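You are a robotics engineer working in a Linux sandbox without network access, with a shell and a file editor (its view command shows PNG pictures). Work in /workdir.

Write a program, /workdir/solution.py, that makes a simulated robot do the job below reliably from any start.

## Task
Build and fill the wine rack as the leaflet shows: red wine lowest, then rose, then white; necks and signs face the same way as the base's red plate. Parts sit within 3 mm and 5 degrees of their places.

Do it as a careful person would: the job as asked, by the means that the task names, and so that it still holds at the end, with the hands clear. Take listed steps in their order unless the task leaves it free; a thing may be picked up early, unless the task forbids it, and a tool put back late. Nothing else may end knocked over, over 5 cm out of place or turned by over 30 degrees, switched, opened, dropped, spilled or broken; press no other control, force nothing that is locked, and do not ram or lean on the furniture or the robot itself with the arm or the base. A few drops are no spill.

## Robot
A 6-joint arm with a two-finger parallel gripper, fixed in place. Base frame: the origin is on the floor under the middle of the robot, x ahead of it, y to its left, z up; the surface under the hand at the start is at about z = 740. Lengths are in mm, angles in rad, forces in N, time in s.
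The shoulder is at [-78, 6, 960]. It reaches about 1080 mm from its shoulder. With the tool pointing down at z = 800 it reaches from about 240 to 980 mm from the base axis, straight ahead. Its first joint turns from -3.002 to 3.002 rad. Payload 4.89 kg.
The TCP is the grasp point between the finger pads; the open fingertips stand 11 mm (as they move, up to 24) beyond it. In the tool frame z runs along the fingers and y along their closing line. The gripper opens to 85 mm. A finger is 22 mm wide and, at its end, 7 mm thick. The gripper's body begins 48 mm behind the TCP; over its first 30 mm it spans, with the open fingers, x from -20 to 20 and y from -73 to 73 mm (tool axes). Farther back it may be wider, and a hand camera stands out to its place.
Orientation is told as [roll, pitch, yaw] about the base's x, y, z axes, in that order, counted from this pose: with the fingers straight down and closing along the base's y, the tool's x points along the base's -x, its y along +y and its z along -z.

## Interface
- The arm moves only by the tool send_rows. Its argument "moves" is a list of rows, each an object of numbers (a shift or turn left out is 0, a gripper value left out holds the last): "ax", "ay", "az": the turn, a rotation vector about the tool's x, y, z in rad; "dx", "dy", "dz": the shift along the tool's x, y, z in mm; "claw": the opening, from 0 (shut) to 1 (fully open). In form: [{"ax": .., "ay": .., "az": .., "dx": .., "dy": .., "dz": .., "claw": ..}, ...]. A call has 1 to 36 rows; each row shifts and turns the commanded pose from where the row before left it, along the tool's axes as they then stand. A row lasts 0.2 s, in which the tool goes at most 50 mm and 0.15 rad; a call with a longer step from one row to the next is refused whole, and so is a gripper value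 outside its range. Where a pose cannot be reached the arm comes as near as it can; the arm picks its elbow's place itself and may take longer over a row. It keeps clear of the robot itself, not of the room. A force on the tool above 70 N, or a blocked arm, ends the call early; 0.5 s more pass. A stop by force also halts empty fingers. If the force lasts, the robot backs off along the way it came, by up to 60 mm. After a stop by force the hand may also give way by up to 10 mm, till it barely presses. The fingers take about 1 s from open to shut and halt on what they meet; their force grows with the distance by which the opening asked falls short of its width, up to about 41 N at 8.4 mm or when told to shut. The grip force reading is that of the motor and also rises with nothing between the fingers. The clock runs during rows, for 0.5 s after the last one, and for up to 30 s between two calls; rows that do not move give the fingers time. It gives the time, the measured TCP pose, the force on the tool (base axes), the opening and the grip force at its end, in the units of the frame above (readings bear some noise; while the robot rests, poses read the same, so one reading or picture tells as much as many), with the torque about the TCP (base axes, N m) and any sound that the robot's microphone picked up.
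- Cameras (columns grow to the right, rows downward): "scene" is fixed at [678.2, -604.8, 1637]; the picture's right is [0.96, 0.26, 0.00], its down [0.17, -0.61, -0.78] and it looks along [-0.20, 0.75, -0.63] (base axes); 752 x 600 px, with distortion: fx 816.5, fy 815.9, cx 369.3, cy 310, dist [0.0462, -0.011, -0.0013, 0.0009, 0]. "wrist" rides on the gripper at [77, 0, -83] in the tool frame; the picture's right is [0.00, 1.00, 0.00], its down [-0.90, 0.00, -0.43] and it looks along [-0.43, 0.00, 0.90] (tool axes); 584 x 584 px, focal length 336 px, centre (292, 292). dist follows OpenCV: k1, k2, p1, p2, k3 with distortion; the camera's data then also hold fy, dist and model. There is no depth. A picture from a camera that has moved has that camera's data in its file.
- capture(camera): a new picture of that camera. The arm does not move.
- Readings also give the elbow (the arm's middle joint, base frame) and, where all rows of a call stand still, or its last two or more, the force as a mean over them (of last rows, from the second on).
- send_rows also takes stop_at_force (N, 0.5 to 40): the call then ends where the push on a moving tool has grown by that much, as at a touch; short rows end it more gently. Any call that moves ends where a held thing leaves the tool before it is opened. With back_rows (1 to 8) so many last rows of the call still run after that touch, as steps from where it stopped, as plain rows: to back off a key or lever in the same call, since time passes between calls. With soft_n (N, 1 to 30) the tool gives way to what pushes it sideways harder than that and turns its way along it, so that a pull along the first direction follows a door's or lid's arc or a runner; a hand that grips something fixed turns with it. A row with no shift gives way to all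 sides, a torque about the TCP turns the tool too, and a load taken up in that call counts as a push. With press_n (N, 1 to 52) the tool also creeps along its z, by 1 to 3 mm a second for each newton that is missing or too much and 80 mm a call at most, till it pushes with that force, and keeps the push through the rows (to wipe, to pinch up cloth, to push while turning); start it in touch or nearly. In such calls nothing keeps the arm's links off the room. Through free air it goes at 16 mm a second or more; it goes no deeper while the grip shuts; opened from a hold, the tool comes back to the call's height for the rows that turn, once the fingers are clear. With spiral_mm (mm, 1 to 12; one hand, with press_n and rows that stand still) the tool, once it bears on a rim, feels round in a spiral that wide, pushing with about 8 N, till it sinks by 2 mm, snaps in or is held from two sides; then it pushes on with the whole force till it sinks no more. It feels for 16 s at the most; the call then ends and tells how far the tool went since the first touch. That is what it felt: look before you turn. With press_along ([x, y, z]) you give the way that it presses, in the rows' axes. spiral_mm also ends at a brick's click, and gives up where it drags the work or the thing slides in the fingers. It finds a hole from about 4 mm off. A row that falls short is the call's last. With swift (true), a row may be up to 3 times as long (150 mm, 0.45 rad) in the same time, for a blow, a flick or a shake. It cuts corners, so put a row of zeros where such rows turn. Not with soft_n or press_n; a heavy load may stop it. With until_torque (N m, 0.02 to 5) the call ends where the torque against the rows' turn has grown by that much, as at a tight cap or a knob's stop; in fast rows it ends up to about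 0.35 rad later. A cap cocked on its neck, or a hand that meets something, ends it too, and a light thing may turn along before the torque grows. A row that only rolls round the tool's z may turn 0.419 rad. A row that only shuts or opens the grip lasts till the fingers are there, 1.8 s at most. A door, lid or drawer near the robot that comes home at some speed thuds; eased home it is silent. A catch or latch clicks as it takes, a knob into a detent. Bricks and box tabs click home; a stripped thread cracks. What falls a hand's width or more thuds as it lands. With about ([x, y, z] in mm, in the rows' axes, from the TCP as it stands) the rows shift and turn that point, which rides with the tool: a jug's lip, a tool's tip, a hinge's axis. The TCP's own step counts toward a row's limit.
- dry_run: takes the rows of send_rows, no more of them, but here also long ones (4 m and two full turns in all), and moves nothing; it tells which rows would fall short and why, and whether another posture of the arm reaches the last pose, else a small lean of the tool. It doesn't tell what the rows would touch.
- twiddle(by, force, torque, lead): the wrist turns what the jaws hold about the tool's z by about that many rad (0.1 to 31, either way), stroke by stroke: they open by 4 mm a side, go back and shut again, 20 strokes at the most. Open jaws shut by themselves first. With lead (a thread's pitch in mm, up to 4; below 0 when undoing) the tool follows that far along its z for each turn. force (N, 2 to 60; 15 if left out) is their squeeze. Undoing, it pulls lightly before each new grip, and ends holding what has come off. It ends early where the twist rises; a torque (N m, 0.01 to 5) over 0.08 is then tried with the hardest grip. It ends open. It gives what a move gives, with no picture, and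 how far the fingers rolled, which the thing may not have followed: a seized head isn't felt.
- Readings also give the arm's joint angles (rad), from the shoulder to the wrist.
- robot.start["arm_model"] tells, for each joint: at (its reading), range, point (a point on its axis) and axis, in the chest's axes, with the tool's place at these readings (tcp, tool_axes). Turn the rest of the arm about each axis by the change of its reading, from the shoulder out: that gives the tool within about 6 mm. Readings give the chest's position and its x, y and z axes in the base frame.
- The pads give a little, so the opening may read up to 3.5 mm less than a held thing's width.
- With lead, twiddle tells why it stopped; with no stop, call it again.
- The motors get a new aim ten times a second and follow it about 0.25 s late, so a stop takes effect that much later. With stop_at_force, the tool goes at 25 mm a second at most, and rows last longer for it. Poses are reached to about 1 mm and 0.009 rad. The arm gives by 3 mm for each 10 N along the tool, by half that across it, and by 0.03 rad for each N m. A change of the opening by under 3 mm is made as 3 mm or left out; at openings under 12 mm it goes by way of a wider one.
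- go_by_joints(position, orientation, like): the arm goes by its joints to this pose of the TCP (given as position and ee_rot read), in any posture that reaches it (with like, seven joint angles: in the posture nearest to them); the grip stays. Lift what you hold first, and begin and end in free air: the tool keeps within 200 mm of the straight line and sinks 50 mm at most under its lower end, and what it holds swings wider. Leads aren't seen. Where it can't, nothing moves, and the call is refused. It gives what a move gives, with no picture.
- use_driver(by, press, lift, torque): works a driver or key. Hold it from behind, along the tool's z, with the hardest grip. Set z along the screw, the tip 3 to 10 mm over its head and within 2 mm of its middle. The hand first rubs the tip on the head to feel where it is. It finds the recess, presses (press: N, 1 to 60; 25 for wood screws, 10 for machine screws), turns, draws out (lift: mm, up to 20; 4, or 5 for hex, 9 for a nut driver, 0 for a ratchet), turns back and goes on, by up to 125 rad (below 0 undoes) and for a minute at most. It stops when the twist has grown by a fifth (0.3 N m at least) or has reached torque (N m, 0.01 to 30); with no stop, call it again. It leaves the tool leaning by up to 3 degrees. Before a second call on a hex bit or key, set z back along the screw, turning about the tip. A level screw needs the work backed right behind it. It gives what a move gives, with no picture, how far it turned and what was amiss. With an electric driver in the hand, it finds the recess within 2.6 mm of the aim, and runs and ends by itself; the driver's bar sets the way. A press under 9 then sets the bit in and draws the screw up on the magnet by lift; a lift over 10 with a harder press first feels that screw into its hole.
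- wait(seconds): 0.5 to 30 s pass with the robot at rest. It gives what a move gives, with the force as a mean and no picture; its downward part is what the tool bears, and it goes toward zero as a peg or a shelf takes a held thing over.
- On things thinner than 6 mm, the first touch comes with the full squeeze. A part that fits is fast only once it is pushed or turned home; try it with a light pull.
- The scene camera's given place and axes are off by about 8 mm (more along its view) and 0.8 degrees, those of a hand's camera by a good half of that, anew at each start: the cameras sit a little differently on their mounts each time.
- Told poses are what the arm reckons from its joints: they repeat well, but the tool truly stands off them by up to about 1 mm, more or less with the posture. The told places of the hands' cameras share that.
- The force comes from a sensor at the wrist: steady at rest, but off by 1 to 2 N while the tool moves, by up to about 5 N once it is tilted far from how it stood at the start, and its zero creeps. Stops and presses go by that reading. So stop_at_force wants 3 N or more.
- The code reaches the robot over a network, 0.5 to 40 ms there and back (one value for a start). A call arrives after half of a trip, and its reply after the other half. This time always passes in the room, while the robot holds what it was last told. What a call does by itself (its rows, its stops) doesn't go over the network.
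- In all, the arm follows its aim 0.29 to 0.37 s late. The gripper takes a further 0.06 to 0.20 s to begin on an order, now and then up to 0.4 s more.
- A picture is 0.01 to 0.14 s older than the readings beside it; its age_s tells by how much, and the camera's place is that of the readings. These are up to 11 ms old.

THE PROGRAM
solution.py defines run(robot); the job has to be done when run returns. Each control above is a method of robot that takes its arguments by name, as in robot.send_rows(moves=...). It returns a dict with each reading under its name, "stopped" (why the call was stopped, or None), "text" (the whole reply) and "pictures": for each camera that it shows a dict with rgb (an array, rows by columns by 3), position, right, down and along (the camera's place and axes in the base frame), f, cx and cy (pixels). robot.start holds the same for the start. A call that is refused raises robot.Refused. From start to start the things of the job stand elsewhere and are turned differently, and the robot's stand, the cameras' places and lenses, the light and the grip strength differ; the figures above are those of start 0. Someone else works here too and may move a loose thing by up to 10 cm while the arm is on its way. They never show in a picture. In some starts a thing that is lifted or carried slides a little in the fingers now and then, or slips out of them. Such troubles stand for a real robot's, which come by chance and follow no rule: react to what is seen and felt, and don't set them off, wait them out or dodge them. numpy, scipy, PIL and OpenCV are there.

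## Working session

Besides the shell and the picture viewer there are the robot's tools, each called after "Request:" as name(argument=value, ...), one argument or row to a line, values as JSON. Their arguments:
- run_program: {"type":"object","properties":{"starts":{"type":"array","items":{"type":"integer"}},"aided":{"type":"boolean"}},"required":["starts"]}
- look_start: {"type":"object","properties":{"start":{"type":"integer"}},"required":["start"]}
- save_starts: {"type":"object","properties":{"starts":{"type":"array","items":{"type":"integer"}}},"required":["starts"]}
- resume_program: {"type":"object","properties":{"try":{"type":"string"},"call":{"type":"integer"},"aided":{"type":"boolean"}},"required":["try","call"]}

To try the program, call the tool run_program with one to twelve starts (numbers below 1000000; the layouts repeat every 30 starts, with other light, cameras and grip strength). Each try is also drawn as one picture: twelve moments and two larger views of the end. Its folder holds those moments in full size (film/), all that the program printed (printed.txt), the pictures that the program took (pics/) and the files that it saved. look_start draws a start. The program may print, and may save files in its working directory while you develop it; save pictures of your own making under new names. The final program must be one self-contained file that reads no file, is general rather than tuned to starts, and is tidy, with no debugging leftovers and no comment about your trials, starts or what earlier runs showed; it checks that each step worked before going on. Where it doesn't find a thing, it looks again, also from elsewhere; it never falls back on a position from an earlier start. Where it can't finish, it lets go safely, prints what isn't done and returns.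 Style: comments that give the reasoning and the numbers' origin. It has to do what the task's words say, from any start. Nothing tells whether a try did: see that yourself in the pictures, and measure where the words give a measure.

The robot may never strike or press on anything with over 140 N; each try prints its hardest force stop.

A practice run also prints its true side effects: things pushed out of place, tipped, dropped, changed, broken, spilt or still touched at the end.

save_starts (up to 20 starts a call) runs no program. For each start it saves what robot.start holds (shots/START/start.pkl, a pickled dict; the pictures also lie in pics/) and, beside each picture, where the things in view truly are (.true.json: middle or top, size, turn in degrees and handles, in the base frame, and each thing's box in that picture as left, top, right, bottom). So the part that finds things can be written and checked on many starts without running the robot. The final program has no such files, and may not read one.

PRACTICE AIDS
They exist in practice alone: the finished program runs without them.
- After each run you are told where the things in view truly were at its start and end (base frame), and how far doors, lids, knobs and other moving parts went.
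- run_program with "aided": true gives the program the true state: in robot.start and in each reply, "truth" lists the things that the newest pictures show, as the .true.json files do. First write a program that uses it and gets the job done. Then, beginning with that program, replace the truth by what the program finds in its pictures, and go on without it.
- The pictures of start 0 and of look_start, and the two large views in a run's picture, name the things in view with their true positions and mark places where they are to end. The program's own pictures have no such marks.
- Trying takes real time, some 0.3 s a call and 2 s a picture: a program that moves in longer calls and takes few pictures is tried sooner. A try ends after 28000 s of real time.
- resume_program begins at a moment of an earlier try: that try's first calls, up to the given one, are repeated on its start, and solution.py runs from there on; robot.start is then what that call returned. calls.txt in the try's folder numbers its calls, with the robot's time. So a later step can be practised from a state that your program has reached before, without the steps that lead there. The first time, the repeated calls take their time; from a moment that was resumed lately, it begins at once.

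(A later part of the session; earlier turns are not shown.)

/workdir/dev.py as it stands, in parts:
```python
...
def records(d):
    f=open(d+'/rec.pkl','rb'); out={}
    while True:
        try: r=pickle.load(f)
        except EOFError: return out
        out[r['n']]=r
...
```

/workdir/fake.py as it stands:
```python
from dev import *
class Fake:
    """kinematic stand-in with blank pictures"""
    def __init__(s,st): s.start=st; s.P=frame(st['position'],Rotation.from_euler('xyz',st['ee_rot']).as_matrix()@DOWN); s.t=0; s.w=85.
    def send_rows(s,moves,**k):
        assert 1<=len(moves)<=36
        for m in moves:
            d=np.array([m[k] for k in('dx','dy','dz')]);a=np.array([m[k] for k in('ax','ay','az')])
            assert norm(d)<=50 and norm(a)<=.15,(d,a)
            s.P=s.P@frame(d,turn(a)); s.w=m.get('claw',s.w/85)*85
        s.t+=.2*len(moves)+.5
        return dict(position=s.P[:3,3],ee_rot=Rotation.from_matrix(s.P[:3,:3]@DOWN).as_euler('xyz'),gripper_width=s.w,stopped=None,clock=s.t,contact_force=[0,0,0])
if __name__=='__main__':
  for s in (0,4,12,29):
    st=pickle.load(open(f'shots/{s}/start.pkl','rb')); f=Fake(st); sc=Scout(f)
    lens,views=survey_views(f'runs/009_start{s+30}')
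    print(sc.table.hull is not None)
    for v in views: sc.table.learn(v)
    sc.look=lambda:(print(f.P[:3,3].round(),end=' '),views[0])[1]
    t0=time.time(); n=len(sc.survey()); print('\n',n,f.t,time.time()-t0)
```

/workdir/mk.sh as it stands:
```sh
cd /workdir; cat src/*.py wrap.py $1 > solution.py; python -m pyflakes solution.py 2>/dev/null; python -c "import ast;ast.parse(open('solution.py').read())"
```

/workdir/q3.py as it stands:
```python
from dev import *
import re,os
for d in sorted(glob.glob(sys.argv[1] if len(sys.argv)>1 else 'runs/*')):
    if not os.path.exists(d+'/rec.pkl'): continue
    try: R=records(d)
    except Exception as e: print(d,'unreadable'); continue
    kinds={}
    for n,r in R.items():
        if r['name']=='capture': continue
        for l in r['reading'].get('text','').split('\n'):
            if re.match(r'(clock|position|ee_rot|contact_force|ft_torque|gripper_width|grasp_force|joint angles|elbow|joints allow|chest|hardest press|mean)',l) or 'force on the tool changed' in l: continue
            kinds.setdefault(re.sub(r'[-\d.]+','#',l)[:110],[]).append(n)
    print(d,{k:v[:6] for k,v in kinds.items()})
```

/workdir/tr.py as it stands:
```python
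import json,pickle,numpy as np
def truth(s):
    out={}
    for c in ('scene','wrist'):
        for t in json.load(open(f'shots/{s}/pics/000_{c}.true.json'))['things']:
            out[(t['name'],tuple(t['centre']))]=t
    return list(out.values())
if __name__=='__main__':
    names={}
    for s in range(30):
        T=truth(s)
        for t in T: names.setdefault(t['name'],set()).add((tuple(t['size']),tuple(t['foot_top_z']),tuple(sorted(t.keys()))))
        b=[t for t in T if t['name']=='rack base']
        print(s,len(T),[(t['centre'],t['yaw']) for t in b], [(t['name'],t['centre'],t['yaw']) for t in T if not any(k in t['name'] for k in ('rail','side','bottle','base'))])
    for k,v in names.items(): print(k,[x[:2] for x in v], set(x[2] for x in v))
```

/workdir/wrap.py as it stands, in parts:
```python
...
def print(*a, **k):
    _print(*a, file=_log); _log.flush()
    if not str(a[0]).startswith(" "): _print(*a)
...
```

```bash
cd /workdir; sh mk.sh && python -c "import ast;ast.parse(open('solution.py').read())" && (timeout 560 python t10.py 30 34 40 43 49 54 59 > o1.txt 2>&1 & timeout 560 python t10.py 31 42 46 64 72 89 > o2.txt 2>&1; wait; cat o1.txt o2.txt)
```

```text
30 597 or2 dr2 rw3 rw6 sb2 sb2 or2 dr4 pw4 pw4 sb3 sb4 or3 dr2 ww3 ww4 sb3 sb2 bs2 rs3 8s/1
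34 695 or3 dr2 [rw_14] [sb2!2] rw3 [rw_13!1] rw2 sb2 sb2 or2 dr3 pw9 pw8 sb2 sb2 [rs0] [dr8] [bs9] or2 dr2 ww9 [ww_12] ww3 sb3 sb2 bs2 rs2 80s/12
40 732 or2 dr2 rw3 rw6 sb2 sb3 or2 dr2 pw3 pw4 sb4 sb2 or2 [bs2] dr2 ww3 ww4!1 sb4 sb2 bs2 rs9 9s/1
43 662 or2 dr6 rw9 rw10 sb2 sb2 or2 dr3 pw9 pw8 sb2 sb2 or2 dr9 ww9 ww7 [rs3] sb2 sb2 bs2 rs2 32s/3
49 571 or2 dr2 rw10!1 rw10 sb2 sb2 or3 dr2 pw9 pw5 sb2 sb2 or4 dr2 ww9 ww6!1 sb2 sb2 bs2 rs3 11s/2
54 784 [b0(25)] or2 dr2 rw3 rw4!1 sb2 sb3 or2 dr2 pw9 [ww2] pw4 sb2 sb4 or2 dr2 ww3 - sb8 sb2 bs6 rs3 10s/2
59 884 [rs3] [b2(125)] or2 dr2 rw3 rw6!1 sb2 sb2 or2 dr3 pw3 pw4 sb2 sb2 or3 dr2 ww4 ww4 sb6 sb2 bs2 rs4 9s/1
31 524 or2 dr2 rw4 rw4 sb2 sb3 or2 dr2 pw3 pw4 sb3 sb2 [dr7] or12 dr2 ww3 ww4 sb3 sb2 bs2 rs2 11s/2
42 725 or2 dr2 rw9 [rw_13] rw3 sb2 sb2 or7 dr2 pw9 [pw_13] pw2 sb3 sb4 or2 dr2 [bs3] ww9 - sb2 sb2 bs2 rs2 24s/2
46 652 or2 dr2 rw4 rw4 sb2 sb2 or4 dr3 pw3 pw4 sb2 sb3 or2 dr2 ww3 ww4!1 sb5 [rs10] [bs13] sb2 bs2 rs2 60s/6
64 695 or3 dr2 [rw_13] rw7!1 [rw21] [rw_12] rw3 sb2 sb2 or2 dr3 pw9 pw8 sb2 sb2 [rs0] [bs9] [dr6] or2 dr2 ww9 [ww_12] ww3 sb3 sb2 bs2 rs2 68s/6
72 725 or2 dr2 rw9 [rw_13] rw3 sb2 sb2 or7 dr2 pw9 [pw_13] pw2 sb3 sb5 or2 dr2 ww9 [ww_12] ww2 sb2 sb2 bs19 rs2 15s/2
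89 884 [rs2] [b2(125)] or2 dr2 rw3 rw6 sb2 sb2 or2 dr3 pw3 pw4 sb2 sb2 or3 dr2 ww4 ww4 sb6 sb2 bs2 rs2 9s/1
```

Request:
run_program(
  starts=[190,193,194,199,203,204,205,206,207,208,209,180],
)

```text
start 190: the program ran to its end; ended at 1032 s after 497 calls; force stops 0; side effects: none; picture: runs/024_start190/film.png
truly, at the start (base frame, mm): rack base middle [527.0, 564.0, 758.0], turned -156.0 degrees; dark neck rail middle [199.0, 752.0, 762.0], turned 134.0 degrees; oak bottle rail middle [283.0, 479.0, 758.0], turned 138.0 degrees; red wine quarter bottle middle [450.0, 333.0, 834.0], turned 116.0 degrees; red wine quarter bottle middle [819.0, 480.0, 834.0], turned -14.0 degrees; pale side board middle [561.0, 324.0, 773.0], turned 40.0 degrees; pale side board middle [565.0, 259.0, 773.0], turned 48.0 degrees; dark neck rail middle [266.0, 772.0, 762.0], turned -47.0 degrees; oak bottle rail middle [195.0, 632.0, 758.0], turned -41.0 degrees; rose wine quarter bottle middle [745.0, 336.0, 834.0], turned -128.0 degrees; rose wine quarter bottle middle [844.0, 206.0, 834.0], turned -68.0 degrees; pale side board middle [622.0, 261.0, 773.0], turned 43.0 degrees; pale side board middle [668.0, 231.0, 773.0], turned 45.0 degrees; dark neck rail middle [303.0, 809.0, 762.0], turned 137.0 degrees; oak bottle rail middle [216.0, 674.0, 758.0], turned -44.0 degrees; white wine quarter bottle middle [907.0, 361.0, 834.0], turned 116.0 degrees
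truly, at the end (base frame, mm): rack base middle [527.0, 564.0, 758.0], turned -156.0 degrees; dark neck rail middle [504.0, 615.0, 864.0], turned -156.0 degrees; oak bottle rail middle [550.0, 514.0, 782.0], turned 24.0 degrees; red wine quarter bottle middle [567.0, 573.0, 812.0], turned -156.0 degrees; red wine quarter bottle middle [494.0, 540.0, 812.0], turned 24.0 degrees; pale side board middle [611.0, 602.0, 821.0], turned 114.0 degrees; pale side board middle [443.0, 527.0, 899.0], turned 114.0 degrees; dark neck rail middle [504.0, 614.0, 786.0], turned 24.0 degrees; oak bottle rail middle [549.0, 514.0, 860.0], turned -156.0 degrees; rose wine quarter bottle middle [494.0, 541.0, 890.0], turned -156.0 degrees; rose wine quarter bottle middle [566.0, 574.0, 890.0], turned 24.0 degrees; pale side board middle [611.0, 602.0, 899.0], turned 114.0 degrees; pale side board middle [611.0, 602.0, 977.0], turned -66.0 degrees; dark neck rail middle [505.0, 615.0, 942.0], turned 24.0 degrees; oak bottle rail middle [550.0, 514.0, 938.0], turned -156.0 degrees; white wine quarter bottle middle [494.0, 540.0, 968.0], turned -156.0 degrees
Setback: the rose wine does not go home.
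Setback: there is no room to set the rose wine down.
The rack is built and filled.
real s 916 cpu 90

start 193: the program ran to its end; ended at 1251 s after 576 calls; force stops 0; side effects: none; picture: runs/024_start193/film.png
truly, at the start (base frame, mm): rack base middle [477.0, 514.0, 758.0], turned -44.0 degrees; dark neck rail middle [197.0, 699.0, 762.0], turned -44.0 degrees; oak bottle rail middle [100.0, 629.0, 758.0], turned -55.0 degrees; red wine quarter bottle middle [729.0, -5.0, 834.0], turned 114.0 degrees; red wine quarter bottle middle [722.0, 388.0, 834.0], turned -66.0 degrees; pale side board middle [473.0, 279.0, 773.0], turned 45.0 degrees; pale side board middle [519.0, 234.0, 773.0], turned 52.0 degrees; dark neck rail middle [236.0, 709.0, 762.0], turned -46.0 degrees; oak bottle rail middle [337.0, 407.0, 758.0], turned -24.0 degrees; rose wine quarter bottle middle [770.0, 274.0, 834.0], turned -126.0 degrees; rose wine quarter bottle middle [616.0, 369.0, 834.0], turned 125.0 degrees; pale side board middle [553.0, 197.0, 773.0], turned 51.0 degrees; pale side board middle [616.0, 188.0, 773.0], turned 42.0 degrees; dark neck rail middle [281.0, 726.0, 762.0], turned -45.0 degrees; oak bottle rail middle [184.0, 635.0, 758.0], turned -50.0 degrees; white wine quarter bottle middle [829.0, 197.0, 834.0], turned -102.0 degrees
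truly, at the end (base frame, mm): rack base middle [477.0, 514.0, 758.0], turned -44.0 degrees; dark neck rail middle [439.0, 474.0, 786.0], turned -43.0 degrees; oak bottle rail middle [514.0, 555.0, 938.0], turned 137.0 degrees; red wine quarter bottle middle [453.0, 547.0, 812.0], turned -43.0 degrees; red wine quarter bottle middle [512.0, 493.0, 812.0], turned -44.0 degrees; pale side board middle [543.0, 451.0, 821.0], turned 46.0 degrees; pale side board middle [409.0, 579.0, 899.0], turned 47.0 degrees; dark neck rail middle [439.0, 475.0, 864.0], turned 137.0 degrees; oak bottle rail middle [514.0, 555.0, 860.0], turned 137.0 degrees; rose wine quarter bottle middle [511.0, 493.0, 890.0], turned 137.0 degrees; rose wine quarter bottle middle [453.0, 548.0, 890.0], turned -43.0 degrees; pale side board middle [410.0, 578.0, 821.0], turned 46.0 degrees; pale side board middle [543.0, 452.0, 977.0], turned 47.0 degrees; dark neck rail middle [438.0, 475.0, 942.0], turned 137.0 degrees; oak bottle rail middle [515.0, 555.0, 782.0], turned -43.0 degrees; white wine quarter bottle middle [452.0, 548.0, 968.0], turned 137.0 degrees
The red wine does not sit well.
SHORT [0.21 0.53 1.22 1.86 1.37 0.71] [] [7.05 0.01]
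SHORT [0.17 0.42 1.43 2.03 1.32 1.2 ] [] [6.92 0.02]
SHORT [0.28 0.6  1.07 1.76 1.45 0.26] [] [6.46 0.02]
SHORT [0.16 0.32 1.63 2.22 1.31 1.74] [] [7.01 0.02]
SHORT [0.18 0.36 1.5  2.12 1.32 0.68] [] [7.47 0.02]
SHORT [0.25 0.42 1.38 2.03 1.42 0.24] [] [7.36 0.02]
SHORT [0.12 0.29 1.68 2.28 1.25 1.16] [] [7.05 0.02]
SHORT [ 0.32  0.44  1.33  2.01  1.51 -0.18] [] [7.07 0.02]
SHORT [0.13 0.23 1.72 2.33 1.26 0.65] [] [7.54 0.02]
SHORT [0.22 0.27 1.62 2.24 1.37 0.21] [] [7.43 0.02]
SHORT [0.07 0.17 1.88 2.48 1.18 1.12] [] [7.67 0.02]
SHORT [ 0.3   0.28  1.58  2.24  1.48 -0.2 ] [] [7.26 0.02]
SHORT [0.18 0.13 1.82 2.41 1.32 0.18] [] [7.78 0.02]
SHORT [0.08 0.09 1.92 2.49 1.2  0.61] [] [8.17 0.02]
SHORT [0.01 0.06 2.06 2.64 1.11 1.08] [] [8.2  0.02]
SHORT [ 0.27  0.14  1.78  2.41  1.45 -0.21] [] [7.71 0.02]
SHORT [ 0.12 -0.02  2.    2.54  1.26  0.16] [] [8.2  0.02]
SHORT [ 0.02 -0.04  2.09  2.61  1.12  0.56] [] [8.28 0.02]
SHORT [ 0.23 -0.    1.97  2.54  1.4  -0.23] [] [7.73 0.02]
SHORT [-0.06 -0.05  2.22  2.75  1.02  1.03] [] [7.91 0.02]
SHORT [ 0.06 -0.16  2.16  2.62  1.19  0.11] [] [8.99 0.02]
SHORT [-0.06 -0.18  2.24  2.66  1.04  0.5 ] [] [8.55 0.02]
SHORT [ 0.18 -0.15  2.13  2.64  1.35 -0.26] [] [8.62 0.02]
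SHORT [-0.16 -0.19  2.36  2.78  0.92  0.95] [] [8.38 0.01]
SHORT [-0.03 -0.32  2.29  2.62  1.11  0.05] [] [9.38 0.01]
SHORT [ 0.12 -0.31  2.27  2.68  1.29 -0.29] [] [8.86 0.02]
SHORT [-0.18 -0.34  2.37  2.65  0.95  0.42] [] [8.74 0.02]
SHORT [ 0.26 -0.29  2.29  2.78  1.46 -0.65] [] [8.19 0.02]
SHORT [ 0.02 -0.5   2.39  2.64  1.2  -0.36] [] [9.38 0.02]
The rose wine does not sit well.
Setback: the arm was stopped: stopped in row 8: the held thing left the tool; the commanded pose is now the measured one.
The red sign has slipped out.
Setback: the arm was stopped: stopped in row 9: the held thing left the tool; the commanded pose is now the measured one.
The red sign has slipped out.
Setback: the red sign does not go home.
The rack is built and filled.
real s 1103 cpu 105

start 194: the program ran to its end; ended at 875 s after 410 calls; force stops 0; side effects: none; picture: runs/024_start194/film.png
truly, at the start (base frame, mm): rack base middle [364.0, 500.0, 758.0], turned -38.0 degrees; dark neck rail middle [179.0, 697.0, 762.0], turned -49.0 degrees; oak bottle rail middle [96.0, 564.0, 758.0], turned -48.0 degrees; red wine quarter bottle middle [674.0, 648.0, 834.0], turned -85.0 degrees; red wine quarter bottle middle [726.0, 265.0, 834.0], turned -15.0 degrees; pale side board middle [491.0, 352.0, 773.0], turned 59.0 degrees; pale side board middle [491.0, 273.0, 773.0], turned 48.0 degrees; dark neck rail middle [185.0, 752.0, 762.0], turned 136.0 degrees; oak bottle rail middle [94.0, 648.0, 758.0], turned -49.0 degrees; rose wine quarter bottle middle [641.0, 401.0, 834.0], turned -176.0 degrees; rose wine quarter bottle middle [420.0, 689.0, 834.0], turned -22.0 degrees; pale side board middle [546.0, 256.0, 773.0], turned 53.0 degrees; pale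 side board middle [598.0, 238.0, 773.0], turned 43.0 degrees; dark neck rail middle [245.0, 762.0, 762.0], turned -45.0 degrees; oak bottle rail middle [139.0, 675.0, 758.0], turned -43.0 degrees; white wine quarter bottle middle [817.0, 422.0, 834.0], turned -169.0 degrees
truly, at the end (base frame, mm): rack base middle [364.0, 500.0, 758.0], turned -38.0 degrees; dark neck rail middle [331.0, 457.0, 864.0], turned 142.0 degrees; oak bottle rail middle [398.0, 544.0, 860.0], turned 142.0 degrees; red wine quarter bottle middle [338.0, 531.0, 812.0], turned 142.0 degrees; red wine quarter bottle middle [401.0, 482.0, 812.0], turned 142.0 degrees; pale side board middle [437.0, 444.0, 821.0], turned 52.0 degrees; pale side board middle [292.0, 557.0, 899.0], turned 52.0 degrees; dark neck rail middle [330.0, 457.0, 942.0], turned -38.0 degrees; oak bottle rail middle [398.0, 544.0, 782.0], turned 142.0 degrees; rose wine quarter bottle middle [338.0, 532.0, 890.0], turned -38.0 degrees; rose wine quarter bottle middle [400.0, 482.0, 890.0], turned -38.0 degrees; pale side board middle [291.0, 557.0, 821.0], turned 52.0 degrees; pale side board middle [437.0, 444.0, 977.0], turned 52.0 degrees; dark neck rail middle [331.0, 456.0, 786.0], turned 142.0 degrees; oak bottle rail middle [398.0, 544.0, 938.0], turned 142.0 degrees; white wine quarter bottle middle [401.0, 483.0, 968.0], turned -38.0 degrees
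The rack is built and filled.
real s 776 cpu 62

start 199: the program ran to its end; ended at 877 s after 416 calls; force stops 0; side effects: none; picture: runs/024_start199/film.png
truly, at the start (base frame, mm): rack base middle [417.0, 445.0, 758.0], turned -45.0 degrees; dark neck rail middle [171.0, 625.0, 762.0], turned -45.0 degrees; oak bottle rail middle [250.0, 373.0, 758.0], turned 150.0 degrees; red wine quarter bottle middle [789.0, 505.0, 834.0], turned 174.0 degrees; red wine quarter bottle middle [913.0, 316.0, 834.0], turned -160.0 degrees; pale side board middle [467.0, 256.0, 773.0], turned 40.0 degrees; pale side board middle [498.0, 223.0, 773.0], turned 41.0 degrees; dark neck rail middle [206.0, 664.0, 762.0], turned -54.0 degrees; oak bottle rail middle [82.0, 597.0, 758.0], turned 140.0 degrees; rose wine quarter bottle middle [668.0, -7.0, 834.0], turned 74.0 degrees; rose wine quarter bottle middle [609.0, 355.0, 834.0], turned -38.0 degrees; pale side board middle [568.0, 217.0, 773.0], turned 47.0 degrees; pale side board middle [560.0, 127.0, 773.0], turned 47.0 degrees; dark neck rail middle [551.0, 598.0, 762.0], turned 131.0 degrees; oak bottle rail middle [148.0, 593.0, 758.0], turned -45.0 degrees; white wine quarter bottle middle [698.0, 205.0, 834.0], turned 77.0 degrees
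truly, at the end (base frame, mm): rack base middle [417.0, 445.0, 758.0], turned -45.0 degrees; dark neck rail middle [380.0, 407.0, 942.0], turned 135.0 degrees; oak bottle rail middle [457.0, 484.0, 782.0], turned -45.0 degrees; red wine quarter bottle middle [395.0, 479.0, 812.0], turned 135.0 degrees; red wine quarter bottle middle [452.0, 423.0, 812.0], turned 135.0 degrees; pale side board middle [353.0, 511.0, 899.0], turned 45.0 degrees; pale side board middle [483.0, 381.0, 899.0], turned 45.0 degrees; dark neck rail middle [379.0, 407.0, 864.0], turned 135.0 degrees; oak bottle rail middle [457.0, 484.0, 860.0], turned -45.0 degrees; rose wine quarter bottle middle [396.0, 480.0, 890.0], turned -45.0 degrees; rose wine quarter bottle middle [453.0, 424.0, 890.0], turned -45.0 degrees; pale side board middle [483.0, 380.0, 821.0], turned 45.0 degrees; pale side board middle [354.0, 511.0, 977.0], turned 45.0 degrees; dark neck rail middle [379.0, 407.0, 786.0], turned -45.0 degrees; oak bottle rail middle [458.0, 485.0, 938.0], turned 135.0 degrees; white wine quarter bottle middle [396.0, 479.0, 968.0], turned -45.0 degrees
The rack is built and filled.
real s 802 cpu 60

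start 203: the program ran to its end; ended at 1163 s after 531 calls; force stops 0; side effects: none; picture: runs/024_start203/film.png
truly, at the start (base frame, mm): rack base middle [473.0, 515.0, 758.0], turned 28.0 degrees; dark neck rail middle [246.0, 692.0, 762.0], turned -45.0 degrees; oak bottle rail middle [165.0, 582.0, 758.0], turned -48.0 degrees; red wine quarter bottle middle [898.0, 512.0, 834.0], turned -117.0 degrees; red wine quarter bottle middle [921.0, 389.0, 834.0], turned -95.0 degrees; pale side board middle [518.0, 313.0, 773.0], turned 66.0 degrees; pale side board middle [570.0, 266.0, 773.0], turned 48.0 degrees; dark neck rail middle [477.0, 832.0, 762.0], turned -44.0 degrees; oak bottle rail middle [118.0, 703.0, 758.0], turned 134.0 degrees; rose wine quarter bottle middle [654.0, 452.0, 834.0], turned 35.0 degrees; rose wine quarter bottle middle [725.0, 558.0, 834.0], turned 148.0 degrees; pale side board middle [615.0, 253.0, 773.0], turned 50.0 degrees; pale side board middle [689.0, 256.0, 773.0], turned 41.0 degrees; dark neck rail middle [242.0, 774.0, 762.0], turned 126.0 degrees; oak bottle rail middle [219.0, 664.0, 758.0], turned -45.0 degrees; white wine quarter bottle middle [804.0, 433.0, 834.0], turned 167.0 degrees
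truly, at the end (base frame, mm): rack base middle [473.0, 515.0, 758.0], turned 28.0 degrees; dark neck rail middle [500.0, 466.0, 864.0], turned -152.0 degrees; oak bottle rail middle [447.0, 563.0, 782.0], turned -152.0 degrees; red wine quarter bottle middle [434.0, 503.0, 812.0], turned 28.0 degrees; red wine quarter bottle middle [504.0, 542.0, 812.0], turned -153.0 degrees; pale side board middle [555.0, 558.0, 821.0], turned -62.0 degrees; pale side board middle [554.0, 558.0, 899.0], turned -62.0 degrees; dark neck rail middle [499.0, 466.0, 942.0], turned -152.0 degrees; oak bottle rail middle [448.0, 564.0, 860.0], turned 28.0 degrees; rose wine quarter bottle middle [505.0, 541.0, 890.0], turned -152.0 degrees; rose wine quarter bottle middle [435.0, 503.0, 890.0], turned 28.0 degrees; pale side board middle [392.0, 471.0, 899.0], turned -62.0 degrees; pale side board middle [392.0, 471.0, 977.0], turned -62.0 degrees; dark neck rail middle [499.0, 467.0, 786.0], turned 28.0 degrees; oak bottle rail middle [448.0, 563.0, 938.0], turned -152.0 degrees; white wine quarter bottle middle [505.0, 540.0, 968.0], turned 28.0 degrees
Setback: the white wine does not go home.
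Setback: there is no room to set the white wine down.
Setback: the arm was stopped: stopped in row 7: the held thing left the tool; the commanded pose is now the measured one.
The side board has slipped out.
Setback: the arm was stopped: stopped in row 6: the held thing left the tool; the commanded pose is now the measured one.
The red sign has slipped out.
The rack is built and filled.
real s 981 cpu 76

start 204: the program ran to its end; ended at 962 s after 454 calls; force stops 0; side effects: none; picture: runs/024_start204/film.png
truly, at the start (base frame, mm): rack base middle [622.0, 546.0, 758.0], turned 48.0 degrees; dark neck rail middle [306.0, 642.0, 762.0], turned -65.0 degrees; oak bottle rail middle [254.0, 576.0, 758.0], turned -45.0 degrees; red wine quarter bottle middle [997.0, 196.0, 834.0], turned 170.0 degrees; red wine quarter bottle middle [910.0, 82.0, 834.0], turned -54.0 degrees; pale side board middle [635.0, 254.0, 773.0], turned 44.0 degrees; pale side board middle [670.0, 222.0, 773.0], turned 46.0 degrees; dark neck rail middle [365.0, 729.0, 762.0], turned -43.0 degrees; oak bottle rail middle [494.0, 371.0, 758.0], turned -71.0 degrees; rose wine quarter bottle middle [840.0, 402.0, 834.0], turned -1.0 degrees; rose wine quarter bottle middle [784.0, 472.0, 834.0], turned 101.0 degrees; pale side board middle [716.0, 211.0, 773.0], turned 49.0 degrees; pale side board middle [740.0, 165.0, 773.0], turned 40.0 degrees; dark neck rail middle [455.0, 556.0, 762.0], turned -137.0 degrees; oak bottle rail middle [160.0, 605.0, 758.0], turned 136.0 degrees; white wine quarter bottle middle [1028.0, 376.0, 834.0], turned 166.0 degrees
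truly, at the end (base frame, mm): rack base middle [627.0, 524.0, 758.0], turned 48.0 degrees; dark neck rail middle [668.0, 488.0, 864.0], turned -132.0 degrees; oak bottle rail middle [587.0, 562.0, 938.0], turned -133.0 degrees; red wine quarter bottle middle [594.0, 501.0, 812.0], turned 47.0 degrees; red wine quarter bottle middle [648.0, 560.0, 812.0], turned -133.0 degrees; pale side board middle [689.0, 592.0, 821.0], turned -42.0 degrees; pale side board middle [565.0, 457.0, 821.0], turned 137.0 degrees; dark neck rail middle [667.0, 487.0, 786.0], turned -133.0 degrees; oak bottle rail middle [586.0, 562.0, 782.0], turned -133.0 degrees; rose wine quarter bottle middle [593.0, 502.0, 890.0], turned -132.0 degrees; rose wine quarter bottle middle [648.0, 560.0, 890.0], turned 48.0 degrees; pale side board middle [689.0, 592.0, 899.0], turned -43.0 degrees; pale side board middle [565.0, 457.0, 977.0], turned 137.0 degrees; dark neck rail middle [667.0, 487.0, 942.0], turned -133.0 degrees; oak bottle rail middle [587.0, 562.0, 860.0], turned 48.0 degrees; white wine quarter bottle middle [593.0, 501.0, 968.0], turned 48.0 degrees
Setback: the arm was stopped: stopped in row 6: the held thing left the tool; the commanded pose is now the measured one.
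The side board has slipped out.
The rack is built and filled.
real s 845 cpu 67

start 205: the program ran to its end; ended at 948 s after 436 calls; force stops 0; side effects: none; picture: runs/024_start205/film.png
truly, at the start (base frame, mm): rack base middle [437.0, 315.0, 758.0], turned -35.0 degrees; dark neck rail middle [251.0, 553.0, 762.0], turned -44.0 degrees; oak bottle rail middle [146.0, 468.0, 758.0], turned -42.0 degrees; red wine quarter bottle middle [787.0, 369.0, 834.0], turned -112.0 degrees; red wine quarter bottle middle [844.0, 247.0, 834.0], turned -105.0 degrees; pale side board middle [559.0, 170.0, 773.0], turned 45.0 degrees; pale side board middle [567.0, 129.0, 773.0], turned 42.0 degrees; dark neck rail middle [302.0, 578.0, 762.0], turned -44.0 degrees; oak bottle rail middle [210.0, 473.0, 758.0], turned -41.0 degrees; rose wine quarter bottle middle [893.0, 170.0, 834.0], turned -126.0 degrees; rose wine quarter bottle middle [663.0, 332.0, 834.0], turned -109.0 degrees; pale side board middle [642.0, 146.0, 773.0], turned 43.0 degrees; pale side board middle [655.0, 96.0, 773.0], turned 47.0 degrees; dark neck rail middle [316.0, 620.0, 762.0], turned -45.0 degrees; oak bottle rail middle [218.0, 523.0, 758.0], turned -45.0 degrees; white wine quarter bottle middle [722.0, 265.0, 834.0], turned -166.0 degrees
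truly, at the end (base frame, mm): rack base middle [437.0, 315.0, 758.0], turned -35.0 degrees; dark neck rail middle [406.0, 270.0, 786.0], turned -35.0 degrees; oak bottle rail middle [468.0, 360.0, 782.0], turned 145.0 degrees; red wine quarter bottle middle [409.0, 344.0, 812.0], turned -35.0 degrees; red wine quarter bottle middle [474.0, 298.0, 812.0], turned 145.0 degrees; pale side board middle [513.0, 263.0, 977.0], turned -125.0 degrees; pale side board middle [361.0, 368.0, 977.0], turned 55.0 degrees; dark neck rail middle [406.0, 270.0, 942.0], turned 145.0 degrees; oak bottle rail middle [468.0, 360.0, 938.0], turned 145.0 degrees; rose wine quarter bottle middle [475.0, 300.0, 890.0], turned 145.0 degrees; rose wine quarter bottle middle [409.0, 344.0, 890.0], turned 146.0 degrees; pale side board middle [361.0, 368.0, 899.0], turned 55.0 degrees; pale side board middle [513.0, 263.0, 899.0], turned -125.0 degrees; dark neck rail middle [406.0, 270.0, 864.0], turned 145.0 degrees; oak bottle rail middle [469.0, 360.0, 860.0], turned 145.0 degrees; white wine quarter bottle middle [475.0, 300.0, 968.0], turned -35.0 degrees
Setback: the arm was stopped: a link touched something.
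The rack is built and filled.
real s 835 cpu 69

start 206: the program ran to its end; ended at 1072 s after 495 calls; force stops 0; side effects: none; picture: runs/024_start206/film.png
truly, at the start (base frame, mm): rack base middle [480.0, 532.0, 758.0], turned -55.0 degrees; dark neck rail middle [210.0, 671.0, 762.0], turned -48.0 degrees; oak bottle rail middle [90.0, 565.0, 758.0], turned -46.0 degrees; red wine quarter bottle middle [419.0, 303.0, 834.0], turned 160.0 degrees; red wine quarter bottle middle [787.0, 93.0, 834.0], turned 78.0 degrees; pale side board middle [495.0, 261.0, 773.0], turned 48.0 degrees; pale side board middle [542.0, 240.0, 773.0], turned 50.0 degrees; dark neck rail middle [234.0, 706.0, 762.0], turned -44.0 degrees; oak bottle rail middle [129.0, 622.0, 758.0], turned -39.0 degrees; rose wine quarter bottle middle [630.0, 691.0, 834.0], turned 145.0 degrees; rose wine quarter bottle middle [730.0, 509.0, 834.0], turned -46.0 degrees; pale side board middle [571.0, 214.0, 773.0], turned 45.0 degrees; pale side board middle [604.0, 170.0, 773.0], turned 48.0 degrees; dark neck rail middle [250.0, 747.0, 762.0], turned -46.0 degrees; oak bottle rail middle [183.0, 629.0, 758.0], turned -45.0 degrees; white wine quarter bottle middle [683.0, 42.0, 834.0], turned -28.0 degrees
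truly, at the end (base frame, mm): rack base middle [480.0, 532.0, 758.0], turned -55.0 degrees; dark neck rail middle [436.0, 500.0, 786.0], turned 125.0 degrees; oak bottle rail middle [526.0, 564.0, 782.0], turned 125.0 degrees; red wine quarter bottle middle [464.0, 569.0, 812.0], turned 125.0 degrees; red wine quarter bottle middle [511.0, 504.0, 812.0], turned -55.0 degrees; pale side board middle [428.0, 607.0, 821.0], turned 35.0 degrees; pale side board middle [534.0, 458.0, 899.0], turned 35.0 degrees; dark neck rail middle [436.0, 501.0, 942.0], turned 125.0 degrees; oak bottle rail middle [526.0, 564.0, 860.0], turned 125.0 degrees; rose wine quarter bottle middle [465.0, 570.0, 890.0], turned -55.0 degrees; rose wine quarter bottle middle [511.0, 505.0, 890.0], turned 125.0 degrees; pale side board middle [428.0, 608.0, 899.0], turned 35.0 degrees; pale side board middle [534.0, 458.0, 977.0], turned 35.0 degrees; dark neck rail middle [436.0, 501.0, 864.0], turned 125.0 degrees; oak bottle rail middle [526.0, 564.0, 938.0], turned 125.0 degrees; white wine quarter bottle middle [464.0, 570.0, 968.0], turned 125.0 degrees
Setback: there is no room to set the red wine down.
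Setback: there is no room to set the red wine down.
Setback: there is no room to set the red wine down.
Setback: there is no room to set the red wine down.
Setback: there is no room to set the rose wine down.
Setback: there is no room to set the rose wine down.
The rack is built and filled.
real s 895 cpu 69

start 207: the program ran to its end; ended at 964 s after 444 calls; force stops 0; side effects: none; picture: runs/024_start207/film.png
truly, at the start (base frame, mm): rack base middle [405.0, 572.0, 758.0], turned -36.0 degrees; dark neck rail middle [151.0, 822.0, 762.0], turned 148.0 degrees; oak bottle rail middle [111.0, 642.0, 758.0], turned -49.0 degrees; red wine quarter bottle middle [711.0, 139.0, 834.0], turned 113.0 degrees; red wine quarter bottle middle [808.0, 240.0, 834.0], turned 143.0 degrees; pale side board middle [469.0, 389.0, 773.0], turned 46.0 degrees; pale side board middle [490.0, 348.0, 773.0], turned 53.0 degrees; dark neck rail middle [583.0, 782.0, 762.0], turned -118.0 degrees; oak bottle rail middle [102.0, 720.0, 758.0], turned -49.0 degrees; rose wine quarter bottle middle [347.0, 385.0, 834.0], turned 100.0 degrees; rose wine quarter bottle middle [652.0, 487.0, 834.0], turned -176.0 degrees; pale side board middle [528.0, 305.0, 773.0], turned 47.0 degrees; pale side board middle [565.0, 277.0, 773.0], turned 52.0 degrees; dark neck rail middle [224.0, 861.0, 762.0], turned -49.0 degrees; oak bottle rail middle [131.0, 753.0, 758.0], turned -47.0 degrees; white wine quarter bottle middle [659.0, 653.0, 834.0], turned -3.0 degrees
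truly, at the end (base frame, mm): rack base middle [405.0, 572.0, 758.0], turned -36.0 degrees; dark neck rail middle [373.0, 527.0, 786.0], turned 144.0 degrees; oak bottle rail middle [437.0, 616.0, 782.0], turned 144.0 degrees; red wine quarter bottle middle [377.0, 602.0, 812.0], turned -36.0 degrees; red wine quarter bottle middle [442.0, 555.0, 812.0], turned -36.0 degrees; pale side board middle [480.0, 517.0, 977.0], turned 55.0 degrees; pale side board middle [330.0, 624.0, 977.0], turned 55.0 degrees; dark neck rail middle [373.0, 526.0, 942.0], turned 145.0 degrees; oak bottle rail middle [437.0, 616.0, 860.0], turned 145.0 degrees; rose wine quarter bottle middle [377.0, 601.0, 890.0], turned -36.0 degrees; rose wine quarter bottle middle [443.0, 555.0, 890.0], turned -35.0 degrees; pale side board middle [330.0, 625.0, 899.0], turned 55.0 degrees; pale side board middle [481.0, 518.0, 899.0], turned 55.0 degrees; dark neck rail middle [374.0, 527.0, 864.0], turned 145.0 degrees; oak bottle rail middle [437.0, 616.0, 938.0], turned 145.0 degrees; white wine quarter bottle middle [442.0, 554.0, 968.0], turned 145.0 degrees
The red wine does not sit well.
The rack is built and filled.
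real s 831 cpu 69

start 208: the program ran to its end; ended at 1075 s after 491 calls; force stops 0; side effects: none; picture: runs/024_start208/film.png
truly, at the start (base frame, mm): rack base middle [468.0, 565.0, 758.0], turned -134.0 degrees; dark neck rail middle [237.0, 713.0, 762.0], turned -45.0 degrees; oak bottle rail middle [204.0, 533.0, 758.0], turned -42.0 degrees; red wine quarter bottle middle [822.0, 244.0, 834.0], turned -147.0 degrees; red wine quarter bottle middle [945.0, 295.0, 834.0], turned -162.0 degrees; pale side board middle [495.0, 407.0, 773.0], turned 48.0 degrees; pale side board middle [551.0, 378.0, 773.0], turned 32.0 degrees; dark neck rail middle [255.0, 757.0, 762.0], turned -39.0 degrees; oak bottle rail middle [242.0, 561.0, 758.0], turned 133.0 degrees; rose wine quarter bottle middle [731.0, 635.0, 834.0], turned 11.0 degrees; rose wine quarter bottle middle [880.0, 489.0, 834.0], turned 164.0 degrees; pale side board middle [625.0, 299.0, 773.0], turned 49.0 degrees; pale side board middle [662.0, 242.0, 773.0], turned 43.0 degrees; dark neck rail middle [345.0, 795.0, 762.0], turned -46.0 degrees; oak bottle rail middle [229.0, 664.0, 758.0], turned -43.0 degrees; white wine quarter bottle middle [747.0, 55.0, 834.0], turned 30.0 degrees
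truly, at the end (base frame, mm): rack base middle [468.0, 565.0, 758.0], turned -134.0 degrees; dark neck rail middle [429.0, 603.0, 786.0], turned -134.0 degrees; oak bottle rail middle [508.0, 527.0, 782.0], turned -134.0 degrees; red wine quarter bottle middle [502.0, 589.0, 812.0], turned 45.0 degrees; red wine quarter bottle middle [446.0, 531.0, 812.0], turned 46.0 degrees; pale side board middle [403.0, 499.0, 977.0], turned -44.0 degrees; pale side board middle [531.0, 632.0, 899.0], turned 136.0 degrees; dark neck rail middle [428.0, 603.0, 864.0], turned -134.0 degrees; oak bottle rail middle [507.0, 527.0, 860.0], turned 46.0 degrees; rose wine quarter bottle middle [501.0, 588.0, 890.0], turned 46.0 degrees; rose wine quarter bottle middle [446.0, 531.0, 890.0], turned -134.0 degrees; pale side board middle [404.0, 499.0, 821.0], turned -44.0 degrees; pale side board middle [532.0, 631.0, 977.0], turned -44.0 degrees; dark neck rail middle [428.0, 604.0, 942.0], turned -134.0 degrees; oak bottle rail middle [507.0, 527.0, 938.0], turned -134.0 degrees; white wine quarter bottle middle [501.0, 589.0, 968.0], turned 46.0 degrees
The red wine does not sit well.
Setback: the arm was stopped: stopped in row 6: the held thing left the tool; the commanded pose is now the measured one.
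The rose wine has slipped out.
Setback: the arm was stopped: stopped in row 12: the held thing left the tool; the commanded pose is now the measured one.
The black sign has slipped out.
The rack is built and filled.
real s 918 cpu 91

start 209: the program ran to its end; ended at 968 s after 449 calls; force stops 0; side effects: none; picture: runs/024_start209/film.png
truly, at the start (base frame, mm): rack base middle [639.0, 668.0, 758.0], turned 48.0 degrees; dark neck rail middle [208.0, 682.0, 762.0], turned -46.0 degrees; oak bottle rail middle [85.0, 578.0, 758.0], turned -44.0 degrees; red wine quarter bottle middle [384.0, 369.0, 834.0], turned -145.0 degrees; red wine quarter bottle middle [792.0, 311.0, 834.0], turned 177.0 degrees; pale side board middle [446.0, 319.0, 773.0], turned 33.0 degrees; pale side board middle [495.0, 275.0, 773.0], turned 39.0 degrees; dark neck rail middle [220.0, 730.0, 762.0], turned -49.0 degrees; oak bottle rail middle [146.0, 604.0, 758.0], turned -48.0 degrees; rose wine quarter bottle middle [845.0, 512.0, 834.0], turned -150.0 degrees; rose wine quarter bottle middle [608.0, 408.0, 834.0], turned 90.0 degrees; pale side board middle [525.0, 230.0, 773.0], turned 45.0 degrees; pale side board middle [553.0, 198.0, 773.0], turned 53.0 degrees; dark neck rail middle [265.0, 770.0, 762.0], turned -47.0 degrees; oak bottle rail middle [142.0, 681.0, 758.0], turned -45.0 degrees; white wine quarter bottle middle [724.0, 415.0, 834.0], turned -123.0 degrees
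truly, at the end (base frame, mm): rack base middle [558.0, 573.0, 758.0], turned 48.0 degrees; dark neck rail middle [599.0, 538.0, 942.0], turned -132.0 degrees; oak bottle rail middle [517.0, 611.0, 860.0], turned -132.0 degrees; red wine quarter bottle middle [578.0, 609.0, 812.0], turned -132.0 degrees; red wine quarter bottle middle [525.0, 549.0, 812.0], turned -133.0 degrees; pale side board middle [497.0, 505.0, 899.0], turned 138.0 degrees; pale side board middle [619.0, 642.0, 899.0], turned 138.0 degrees; dark neck rail middle [599.0, 537.0, 864.0], turned -132.0 degrees; oak bottle rail middle [517.0, 610.0, 782.0], turned -132.0 degrees; rose wine quarter bottle middle [578.0, 610.0, 890.0], turned 48.0 degrees; rose wine quarter bottle middle [525.0, 550.0, 890.0], turned 47.0 degrees; pale side board middle [497.0, 505.0, 977.0], turned 139.0 degrees; pale side board middle [619.0, 643.0, 977.0], turned 138.0 degrees; dark neck rail middle [599.0, 537.0, 786.0], turned -132.0 degrees; oak bottle rail middle [516.0, 611.0, 938.0], turned -132.0 degrees; white wine quarter bottle middle [578.0, 609.0, 968.0], turned 49.0 degrees
The rack is built and filled.
real s 827 cpu 66

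start 180: the program ran to its end; ended at 862 s after 407 calls; force stops 0; side effects: none; picture: runs/024_start180/film.png
truly, at the start (base frame, mm): rack base middle [352.0, 521.0, 758.0], turned -131.0 degrees; dark neck rail middle [119.0, 625.0, 762.0], turned -42.0 degrees; oak bottle rail middle [44.0, 493.0, 758.0], turned -53.0 degrees; red wine quarter bottle middle [205.0, 374.0, 834.0], turned -144.0 degrees; red wine quarter bottle middle [497.0, 431.0, 834.0], turned -12.0 degrees; pale side board middle [432.0, 268.0, 773.0], turned 41.0 degrees; pale side board middle [432.0, 211.0, 773.0], turned 45.0 degrees; dark neck rail middle [136.0, 665.0, 762.0], turned -43.0 degrees; oak bottle rail middle [45.0, 561.0, 758.0], turned -45.0 degrees; rose wine quarter bottle middle [416.0, 357.0, 834.0], turned 137.0 degrees; rose wine quarter bottle middle [540.0, 347.0, 834.0], turned 150.0 degrees; pale side board middle [486.0, 208.0, 773.0], turned 42.0 degrees; pale side board middle [518.0, 180.0, 773.0], turned 40.0 degrees; dark neck rail middle [161.0, 712.0, 762.0], turned -46.0 degrees; oak bottle rail middle [27.0, 654.0, 758.0], turned 137.0 degrees; white wine quarter bottle middle [735.0, 211.0, 834.0], turned 29.0 degrees
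truly, at the end (base frame, mm): rack base middle [352.0, 521.0, 758.0], turned -131.0 degrees; dark neck rail middle [311.0, 558.0, 942.0], turned -131.0 degrees; oak bottle rail middle [394.0, 485.0, 782.0], turned -131.0 degrees; red wine quarter bottle middle [384.0, 547.0, 812.0], turned -131.0 degrees; red wine quarter bottle middle [332.0, 486.0, 812.0], turned -131.0 degrees; pale side board middle [292.0, 453.0, 977.0], turned 139.0 degrees; pale side board middle [413.0, 591.0, 977.0], turned 139.0 degrees; dark neck rail middle [311.0, 558.0, 864.0], turned -131.0 degrees; oak bottle rail middle [394.0, 486.0, 860.0], turned -131.0 degrees; rose wine quarter bottle middle [332.0, 487.0, 890.0], turned 49.0 degrees; rose wine quarter bottle middle [385.0, 546.0, 890.0], turned 49.0 degrees; pale side board middle [292.0, 453.0, 899.0], turned -41.0 degrees; pale side board middle [412.0, 592.0, 899.0], turned 139.0 degrees; dark neck rail middle [311.0, 558.0, 786.0], turned -131.0 degrees; oak bottle rail middle [393.0, 486.0, 938.0], turned 49.0 degrees; white wine quarter bottle middle [385.0, 546.0, 968.0], turned 49.0 degrees
The rack is built and filled.
real s 773 cpu 62
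```

```bash
cd /workdir && ls runs/024_start193 runs/024_start193/film; python q3.py 'runs/024*' | cut -c1-330; grep -n -m3 -B8 SHORT runs/024_start193/log.txt | cut -c1-200 | head -40
```

```text
runs/024_start193:
calls.txt
film
film.png
log.txt
pics
printed.txt
rec.pkl
solution.py

runs/024_start193/film:
00_0s.png
01_35s.png
02_97s.png
03_142s.png
04_215s.png
05_304s.png
06_421s.png
07_586s.png
08_814s.png
09_956s.png
10_1125s.png
11_1251s.png
runs/024_start180 {}
runs/024_start190 {}
runs/024_start193 {'heard: thud': [418, 498], 'stopped in row #: the held thing left the tool; the commanded pose is now the measured one': [418, 498]}
runs/024_start194 {}
runs/024_start199 {}
runs/024_start203 {'heard: thud': [424], 'stopped in row #: the held thing left the tool; the commanded pose is now the measured one': [424, 498]}
runs/024_start204 {'stopped in row #: the held thing left the tool; the commanded pose is now the measured one': [278]}
runs/024_start205 {'the upper arm leant on something, up to # N': [332, 333]}
runs/024_start206 {}
runs/024_start207 {}
runs/024_start208 {'stopped in row #: the held thing left the tool; the commanded pose is now the measured one': [224, 340]}
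runs/024_start209 {}
109-   off [-0.53 -0.09  1.51] 0.0129
110-   down [ 0.03 -0.01 -1.61] [ 1.8 -0.5  3.5]
111-  # 113
112-   locate base 3 0.84 735.0 [0.296 0.002]
113-   anchor [ 0.    0.33 -0.  ] 359
114-   locate red wine 1 0.66 154.0 [1.031 0.009]
115-   sits red wine True [ 0.18  0.28 -0.  ] 0.009
116- == 3 red wine True t 233 cost 9.7 1.2 [-0.  1. -0.]
117:SHORT [0.21 0.53 1.22 1.86 1.37 0.71] [] [7.05 0.01]
118:SHORT [0.17 0.42 1.43 2.03 1.32 1.2 ] [] [6.92 0.02]
119:SHORT [0.28 0.6  1.07 1.76 1.45 0.26] [] [6.46 0.02]
```

```bash
cd /workdir && cat q.py; python q.py runs/024_start193 110 122 | cut -c1-220; python q.py runs/024_start193 142 152 | cut -c1-220;  python - <<'E'
from dev import *
R=records('runs/024_start193')
for n in (114,115): print(R[n]['reading']['text']); print(R[n]['args']['moves'][-3:])
E
```

```text
from dev import *
d=sys.argv[1]; R=records(d)
for n in range(int(sys.argv[2]),int(sys.argv[3])+1):
    r=R[n]
    if r['name']=='capture': print(n,'capture'); continue
    rd=r['reading']; mv=r['args'].get('moves',[])
    tot=np.sum([[m.get(k,0) for k in ('dx','dy','dz','ax','ay','az')] for m in mv],0) if mv else None
    print(n,r['name'],len(mv),tot,{k:v for k,v in r['args'].items() if k!='moves'},mv[0].get('claw') if mv else '',np.round(rd['position'],1),np.round(rd['ee_rot'],3),np.round(rd['contact_force'],1),round(rd['gripper_width'],1),rd['stopped'],np.round(np.delete(rd['joint angles'],2),2))
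    if len(sys.argv)>4: print(rd['text'])
110 send_rows 2 [0. 0. 0. 0. 0. 0.] {} 0.7411764705882353 [462.8 558.9 814.4] [-0.106 -0.007  0.816] [-0.1  0.3  0.3] 63.2 None [ 0.79  0.68  1.54  2.23  1.68 -0.03]
111 send_rows 7 [  0.   0. -45.   0.   0.   0.] {} None [458.4 561.6 856.6] [-0.108 -0.019  0.815] [-0.2  0.2 -0.6] 63.2 None [ 0.8   0.61  1.53  2.16  1.68 -0.02]
112 send_rows 11 [ -50.202  -29.882 -118.574   -0.127    0.189    0.284] {} None [505.  577.9 974.9] [0.005 0.155 0.52 ] [-0.6  0.1  0.2] 63.2 None [0.72 0.68 1.06 1.58 1.53 0.2 ]
113 capture
114 send_rows 11 [-203.541 -252.724  -93.976   -0.288   -0.218    0.991] {} None [ 731.1  328.9 1032.4] [ 0.221  0.045 -0.485] [ 0.   0.4 -0.1] 63.2 None [0.21 0.53 1.22 1.86 1.37 0.71]
115 send_rows 7 [  2.305 -32.228   0.233  -0.086  -0.003   0.514] {} None [ 709.3  306.2 1025. ] [ 0.263  0.168 -0.984] [ 0.2  0.6 -0.3] 63.2 None [0.17 0.42 1.43 2.03 1.32 1.2 ]
116 send_rows 11 [ 2.512 61.771  1.008  0.163  0.009 -1.024] {} None [ 738.   360.3 1038.4] [ 0.132 -0.049  0.012] [ 0.   0.  -0.3] 63.2 None [0.28 0.6  1.07 1.76 1.45 0.26]
117 send_rows 15 [  3.926 -84.076   0.106  -0.219  -0.01    1.548] {} None [ 678.1  298.6 1016.6] [ 0.231  0.293 -1.506] [ 0.4  0.2 -0.5] 63.2 None [0.16 0.32 1.63 2.22 1.31 1.74]
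118 send_rows 11 [  2.809  30.268 -15.275   0.015   0.005  -1.069] {} None [ 698.3  311.1 1041.5] [ 0.354 -0.046 -0.478] [ 0.1 -0.3 -0.9] 63.2 None [0.18 0.36 1.5  2.12 1.32 0.68]
119 send_rows 7 [ 0.959 31.114  0.322  0.083  0.002 -0.504] {} None [ 704.1  341.  1050.4] [ 0.206 -0.19   0.005] [ 0.1 -0.6 -0.6] 63.2 None [0.25 0.42 1.38 2.03 1.42 0.24]
120 send_rows 11 [  5.056 -59.242   0.56   -0.157  -0.005   1.018] {} None [ 678.9  288.9 1029.5] [ 0.42   0.15  -0.949] [-0.3  0.1 -0.5] 63.2 None [0.12 0.29 1.68 2.28 1.25 1.16]
121 send_rows 15 [ 1.154 81.674  0.804  0.22   0.01  -1.522] {} None [ 695.1  371.  1053.7] [ 0.016 -0.245  0.515] [ 0.  -0.4 -0.1] 63.2 None [ 0.32  0.44  1.33  2.01  1.51 -0.18]
122 send_rows 11 [ 36.461 -71.073 -23.73   -0.223  -0.124   0.984] {} None [ 663.8  291.2 1051.7] [ 0.47  -0.119 -0.483] [ 0.1  0.1 -0.7] 63.2 None [0.13 0.23 1.72 2.33 1.26 0.65]
142 send_rows 7 [ 31.099 -21.727 -39.149  -0.065  -0.057   0.479] {} None [ 451.8  228.6 1112.5] [ 0.016 -0.819  0.515] [-0.3 -0.1 -1.7] 63.2 None [ 0.02 -0.5   2.39  2.64  1.2  -0.36]
143 send_rows 28 [ 53.052 171.756 211.718   0.895  -0.156   1.641] {} 0.8705882352941177 [697.4 452.2 887.4] [ 0.022 -0.914 -1.269] [-1.5  0.1 -0.5] 74.4 None [0.68 1.07 0.74 1.39 2.41 2.12]
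144 capture
145 send_rows 5 [-2.385  1.759 28.165  0.015 -0.     0.011] {} None [706.4 430.  872.9] [ 0.025 -0.915 -1.29 ] [-1.5  0.9 -0.7] 74.4 None [0.65 1.06 0.8  1.45 2.42 2.11]
146 send_rows 13 [ 0.  0. 60.  0.  0.  0.] {'stop_at_force': 5.0} None [721.3 385.  836.1] [ 0.025 -0.915 -1.29 ] [-1.3  0.3 -1.2] 74.4 None [0.59 1.03 0.96 1.65 2.44 2.03]
147 send_rows 2 [0. 0. 0. 0. 0. 0.] {} 0.0 [721.5 385.2 836.3] [ 0.024 -0.913 -1.289] [-1.2  0.8 -1. ] 51.2 None [0.59 1.03 0.96 1.64 2.44 2.03]
148 send_rows 7 [-26.906   0.499 -20.781   0.      0.      0.   ] {} None [721.6 385.5 870.3] [ 0.024 -0.915 -1.29 ] [-1.6  0.4 -4.8] 51.2 None [0.59 1.   0.94 1.59 2.44 2.03]
149 send_rows 34 [-167.254 -195.421 -164.389    0.387    1.322    1.276] {} None [ 508.7  491.5 1007.1] [-0.134  0.647 -2.415] [-0.1 -0.2 -3.7] 51.2 None [0.54 0.25 1.96 2.82 1.32 2.99]
150 capture
151 send_rows 11 [-101.658   16.55   124.47    -0.003    0.029   -0.   ] {} None [509.1 492.2 845.6] [-0.134  0.68  -2.414] [-0.1 -0.3 -4.4] 51.2 None [0.53 0.57 2.08 3.3  1.32 2.99]
152 capture
clock: 238.2
position: [731.1, 328.9, 1032.4]
ee_rot: [0.221, 0.045, -0.485]
contact_force: [0.0, 0.4, -0.1]
ft_torque: [-0.05, 0.01, -0.01]
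gripper_width: 63.2
grasp_force: 0.0
joint angles: [0.211, 0.527, 0.0, 1.222, 1.861, 1.374, 0.712]
elbow: [268.1, 52.0, 1326.9]
joints allow a turn about the tool's z of: [2.269, -3.665]
chest position: [-0.2, -0.0, 960.0]
chest axes: [[1.0, -0.0001, 0.0], [0.0001, 1.0, 0.0], [0.0, 0.0, 1.0]]
[{'dx': -22.546615329140877, 'dy': -16.258670071050346, 'dz': -9.626088786022706, 'ax': -0.024815633921741527, 'ay': -0.016279061258744076, 'az': 0.081627804696696}, {'dx': -11.790817257077265, 'dy': -7.320331100548401, 'dz': -4.878739736231637, 'ax': -0.012475437539974965, 'ay': -0.00808087799168298, 'az': 0.04065096161282429}, {'dx': 0.0, 'dy': 0.0, 'dz': 0.0, 'ax': 1.3570578110820664e-17, 'ay': 6.86209147965878e-18, 'az': -2.1237086686226835e-17}]
clock: 240.2
position: [709.3, 306.2, 1025.0]
ee_rot: [0.263, 0.168, -0.984]
contact_force: [0.2, 0.6, -0.3]
ft_torque: [-0.08, 0.03, -0.02]
gripper_width: 63.2
grasp_force: 0.2
joint angles: [0.166, 0.422, 0.0, 1.431, 2.033, 1.316, 1.196]
elbow: [231.0, 35.9, 1348.0]
joints allow a turn about the tool's z of: [1.745, -4.189]
chest position: [-0.2, -0.0, 960.0]
chest axes: [[1.0, 0.0, 0.0], [0.0, 1.0, 0.0], [0.0, 0.0, 1.0]]
[{'dx': -0.23439011559301548, 'dy': -4.519920428888099, 'dz': -0.3769936029532346, 'ax': -0.012137434590034253, 'ay': 0.0012806979096569246, 'az': 0.08604292443045998}, {'dx': -0.30960759186905307, 'dy': -2.2403300829222417, 'dz': -0.21585600817240902, 'ax': -0.006067814377479879, 'ay': 0.0006506110930114801, 'az': 0.04302151884717596}, {'dx': 0.0, 'dy': 0.0, 'dz': 0.0, 'ax': -1.3877787807814457e-17, 'ay': -5.813966963823957e-19, 'az': -2.445657470973356e-17}]
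```

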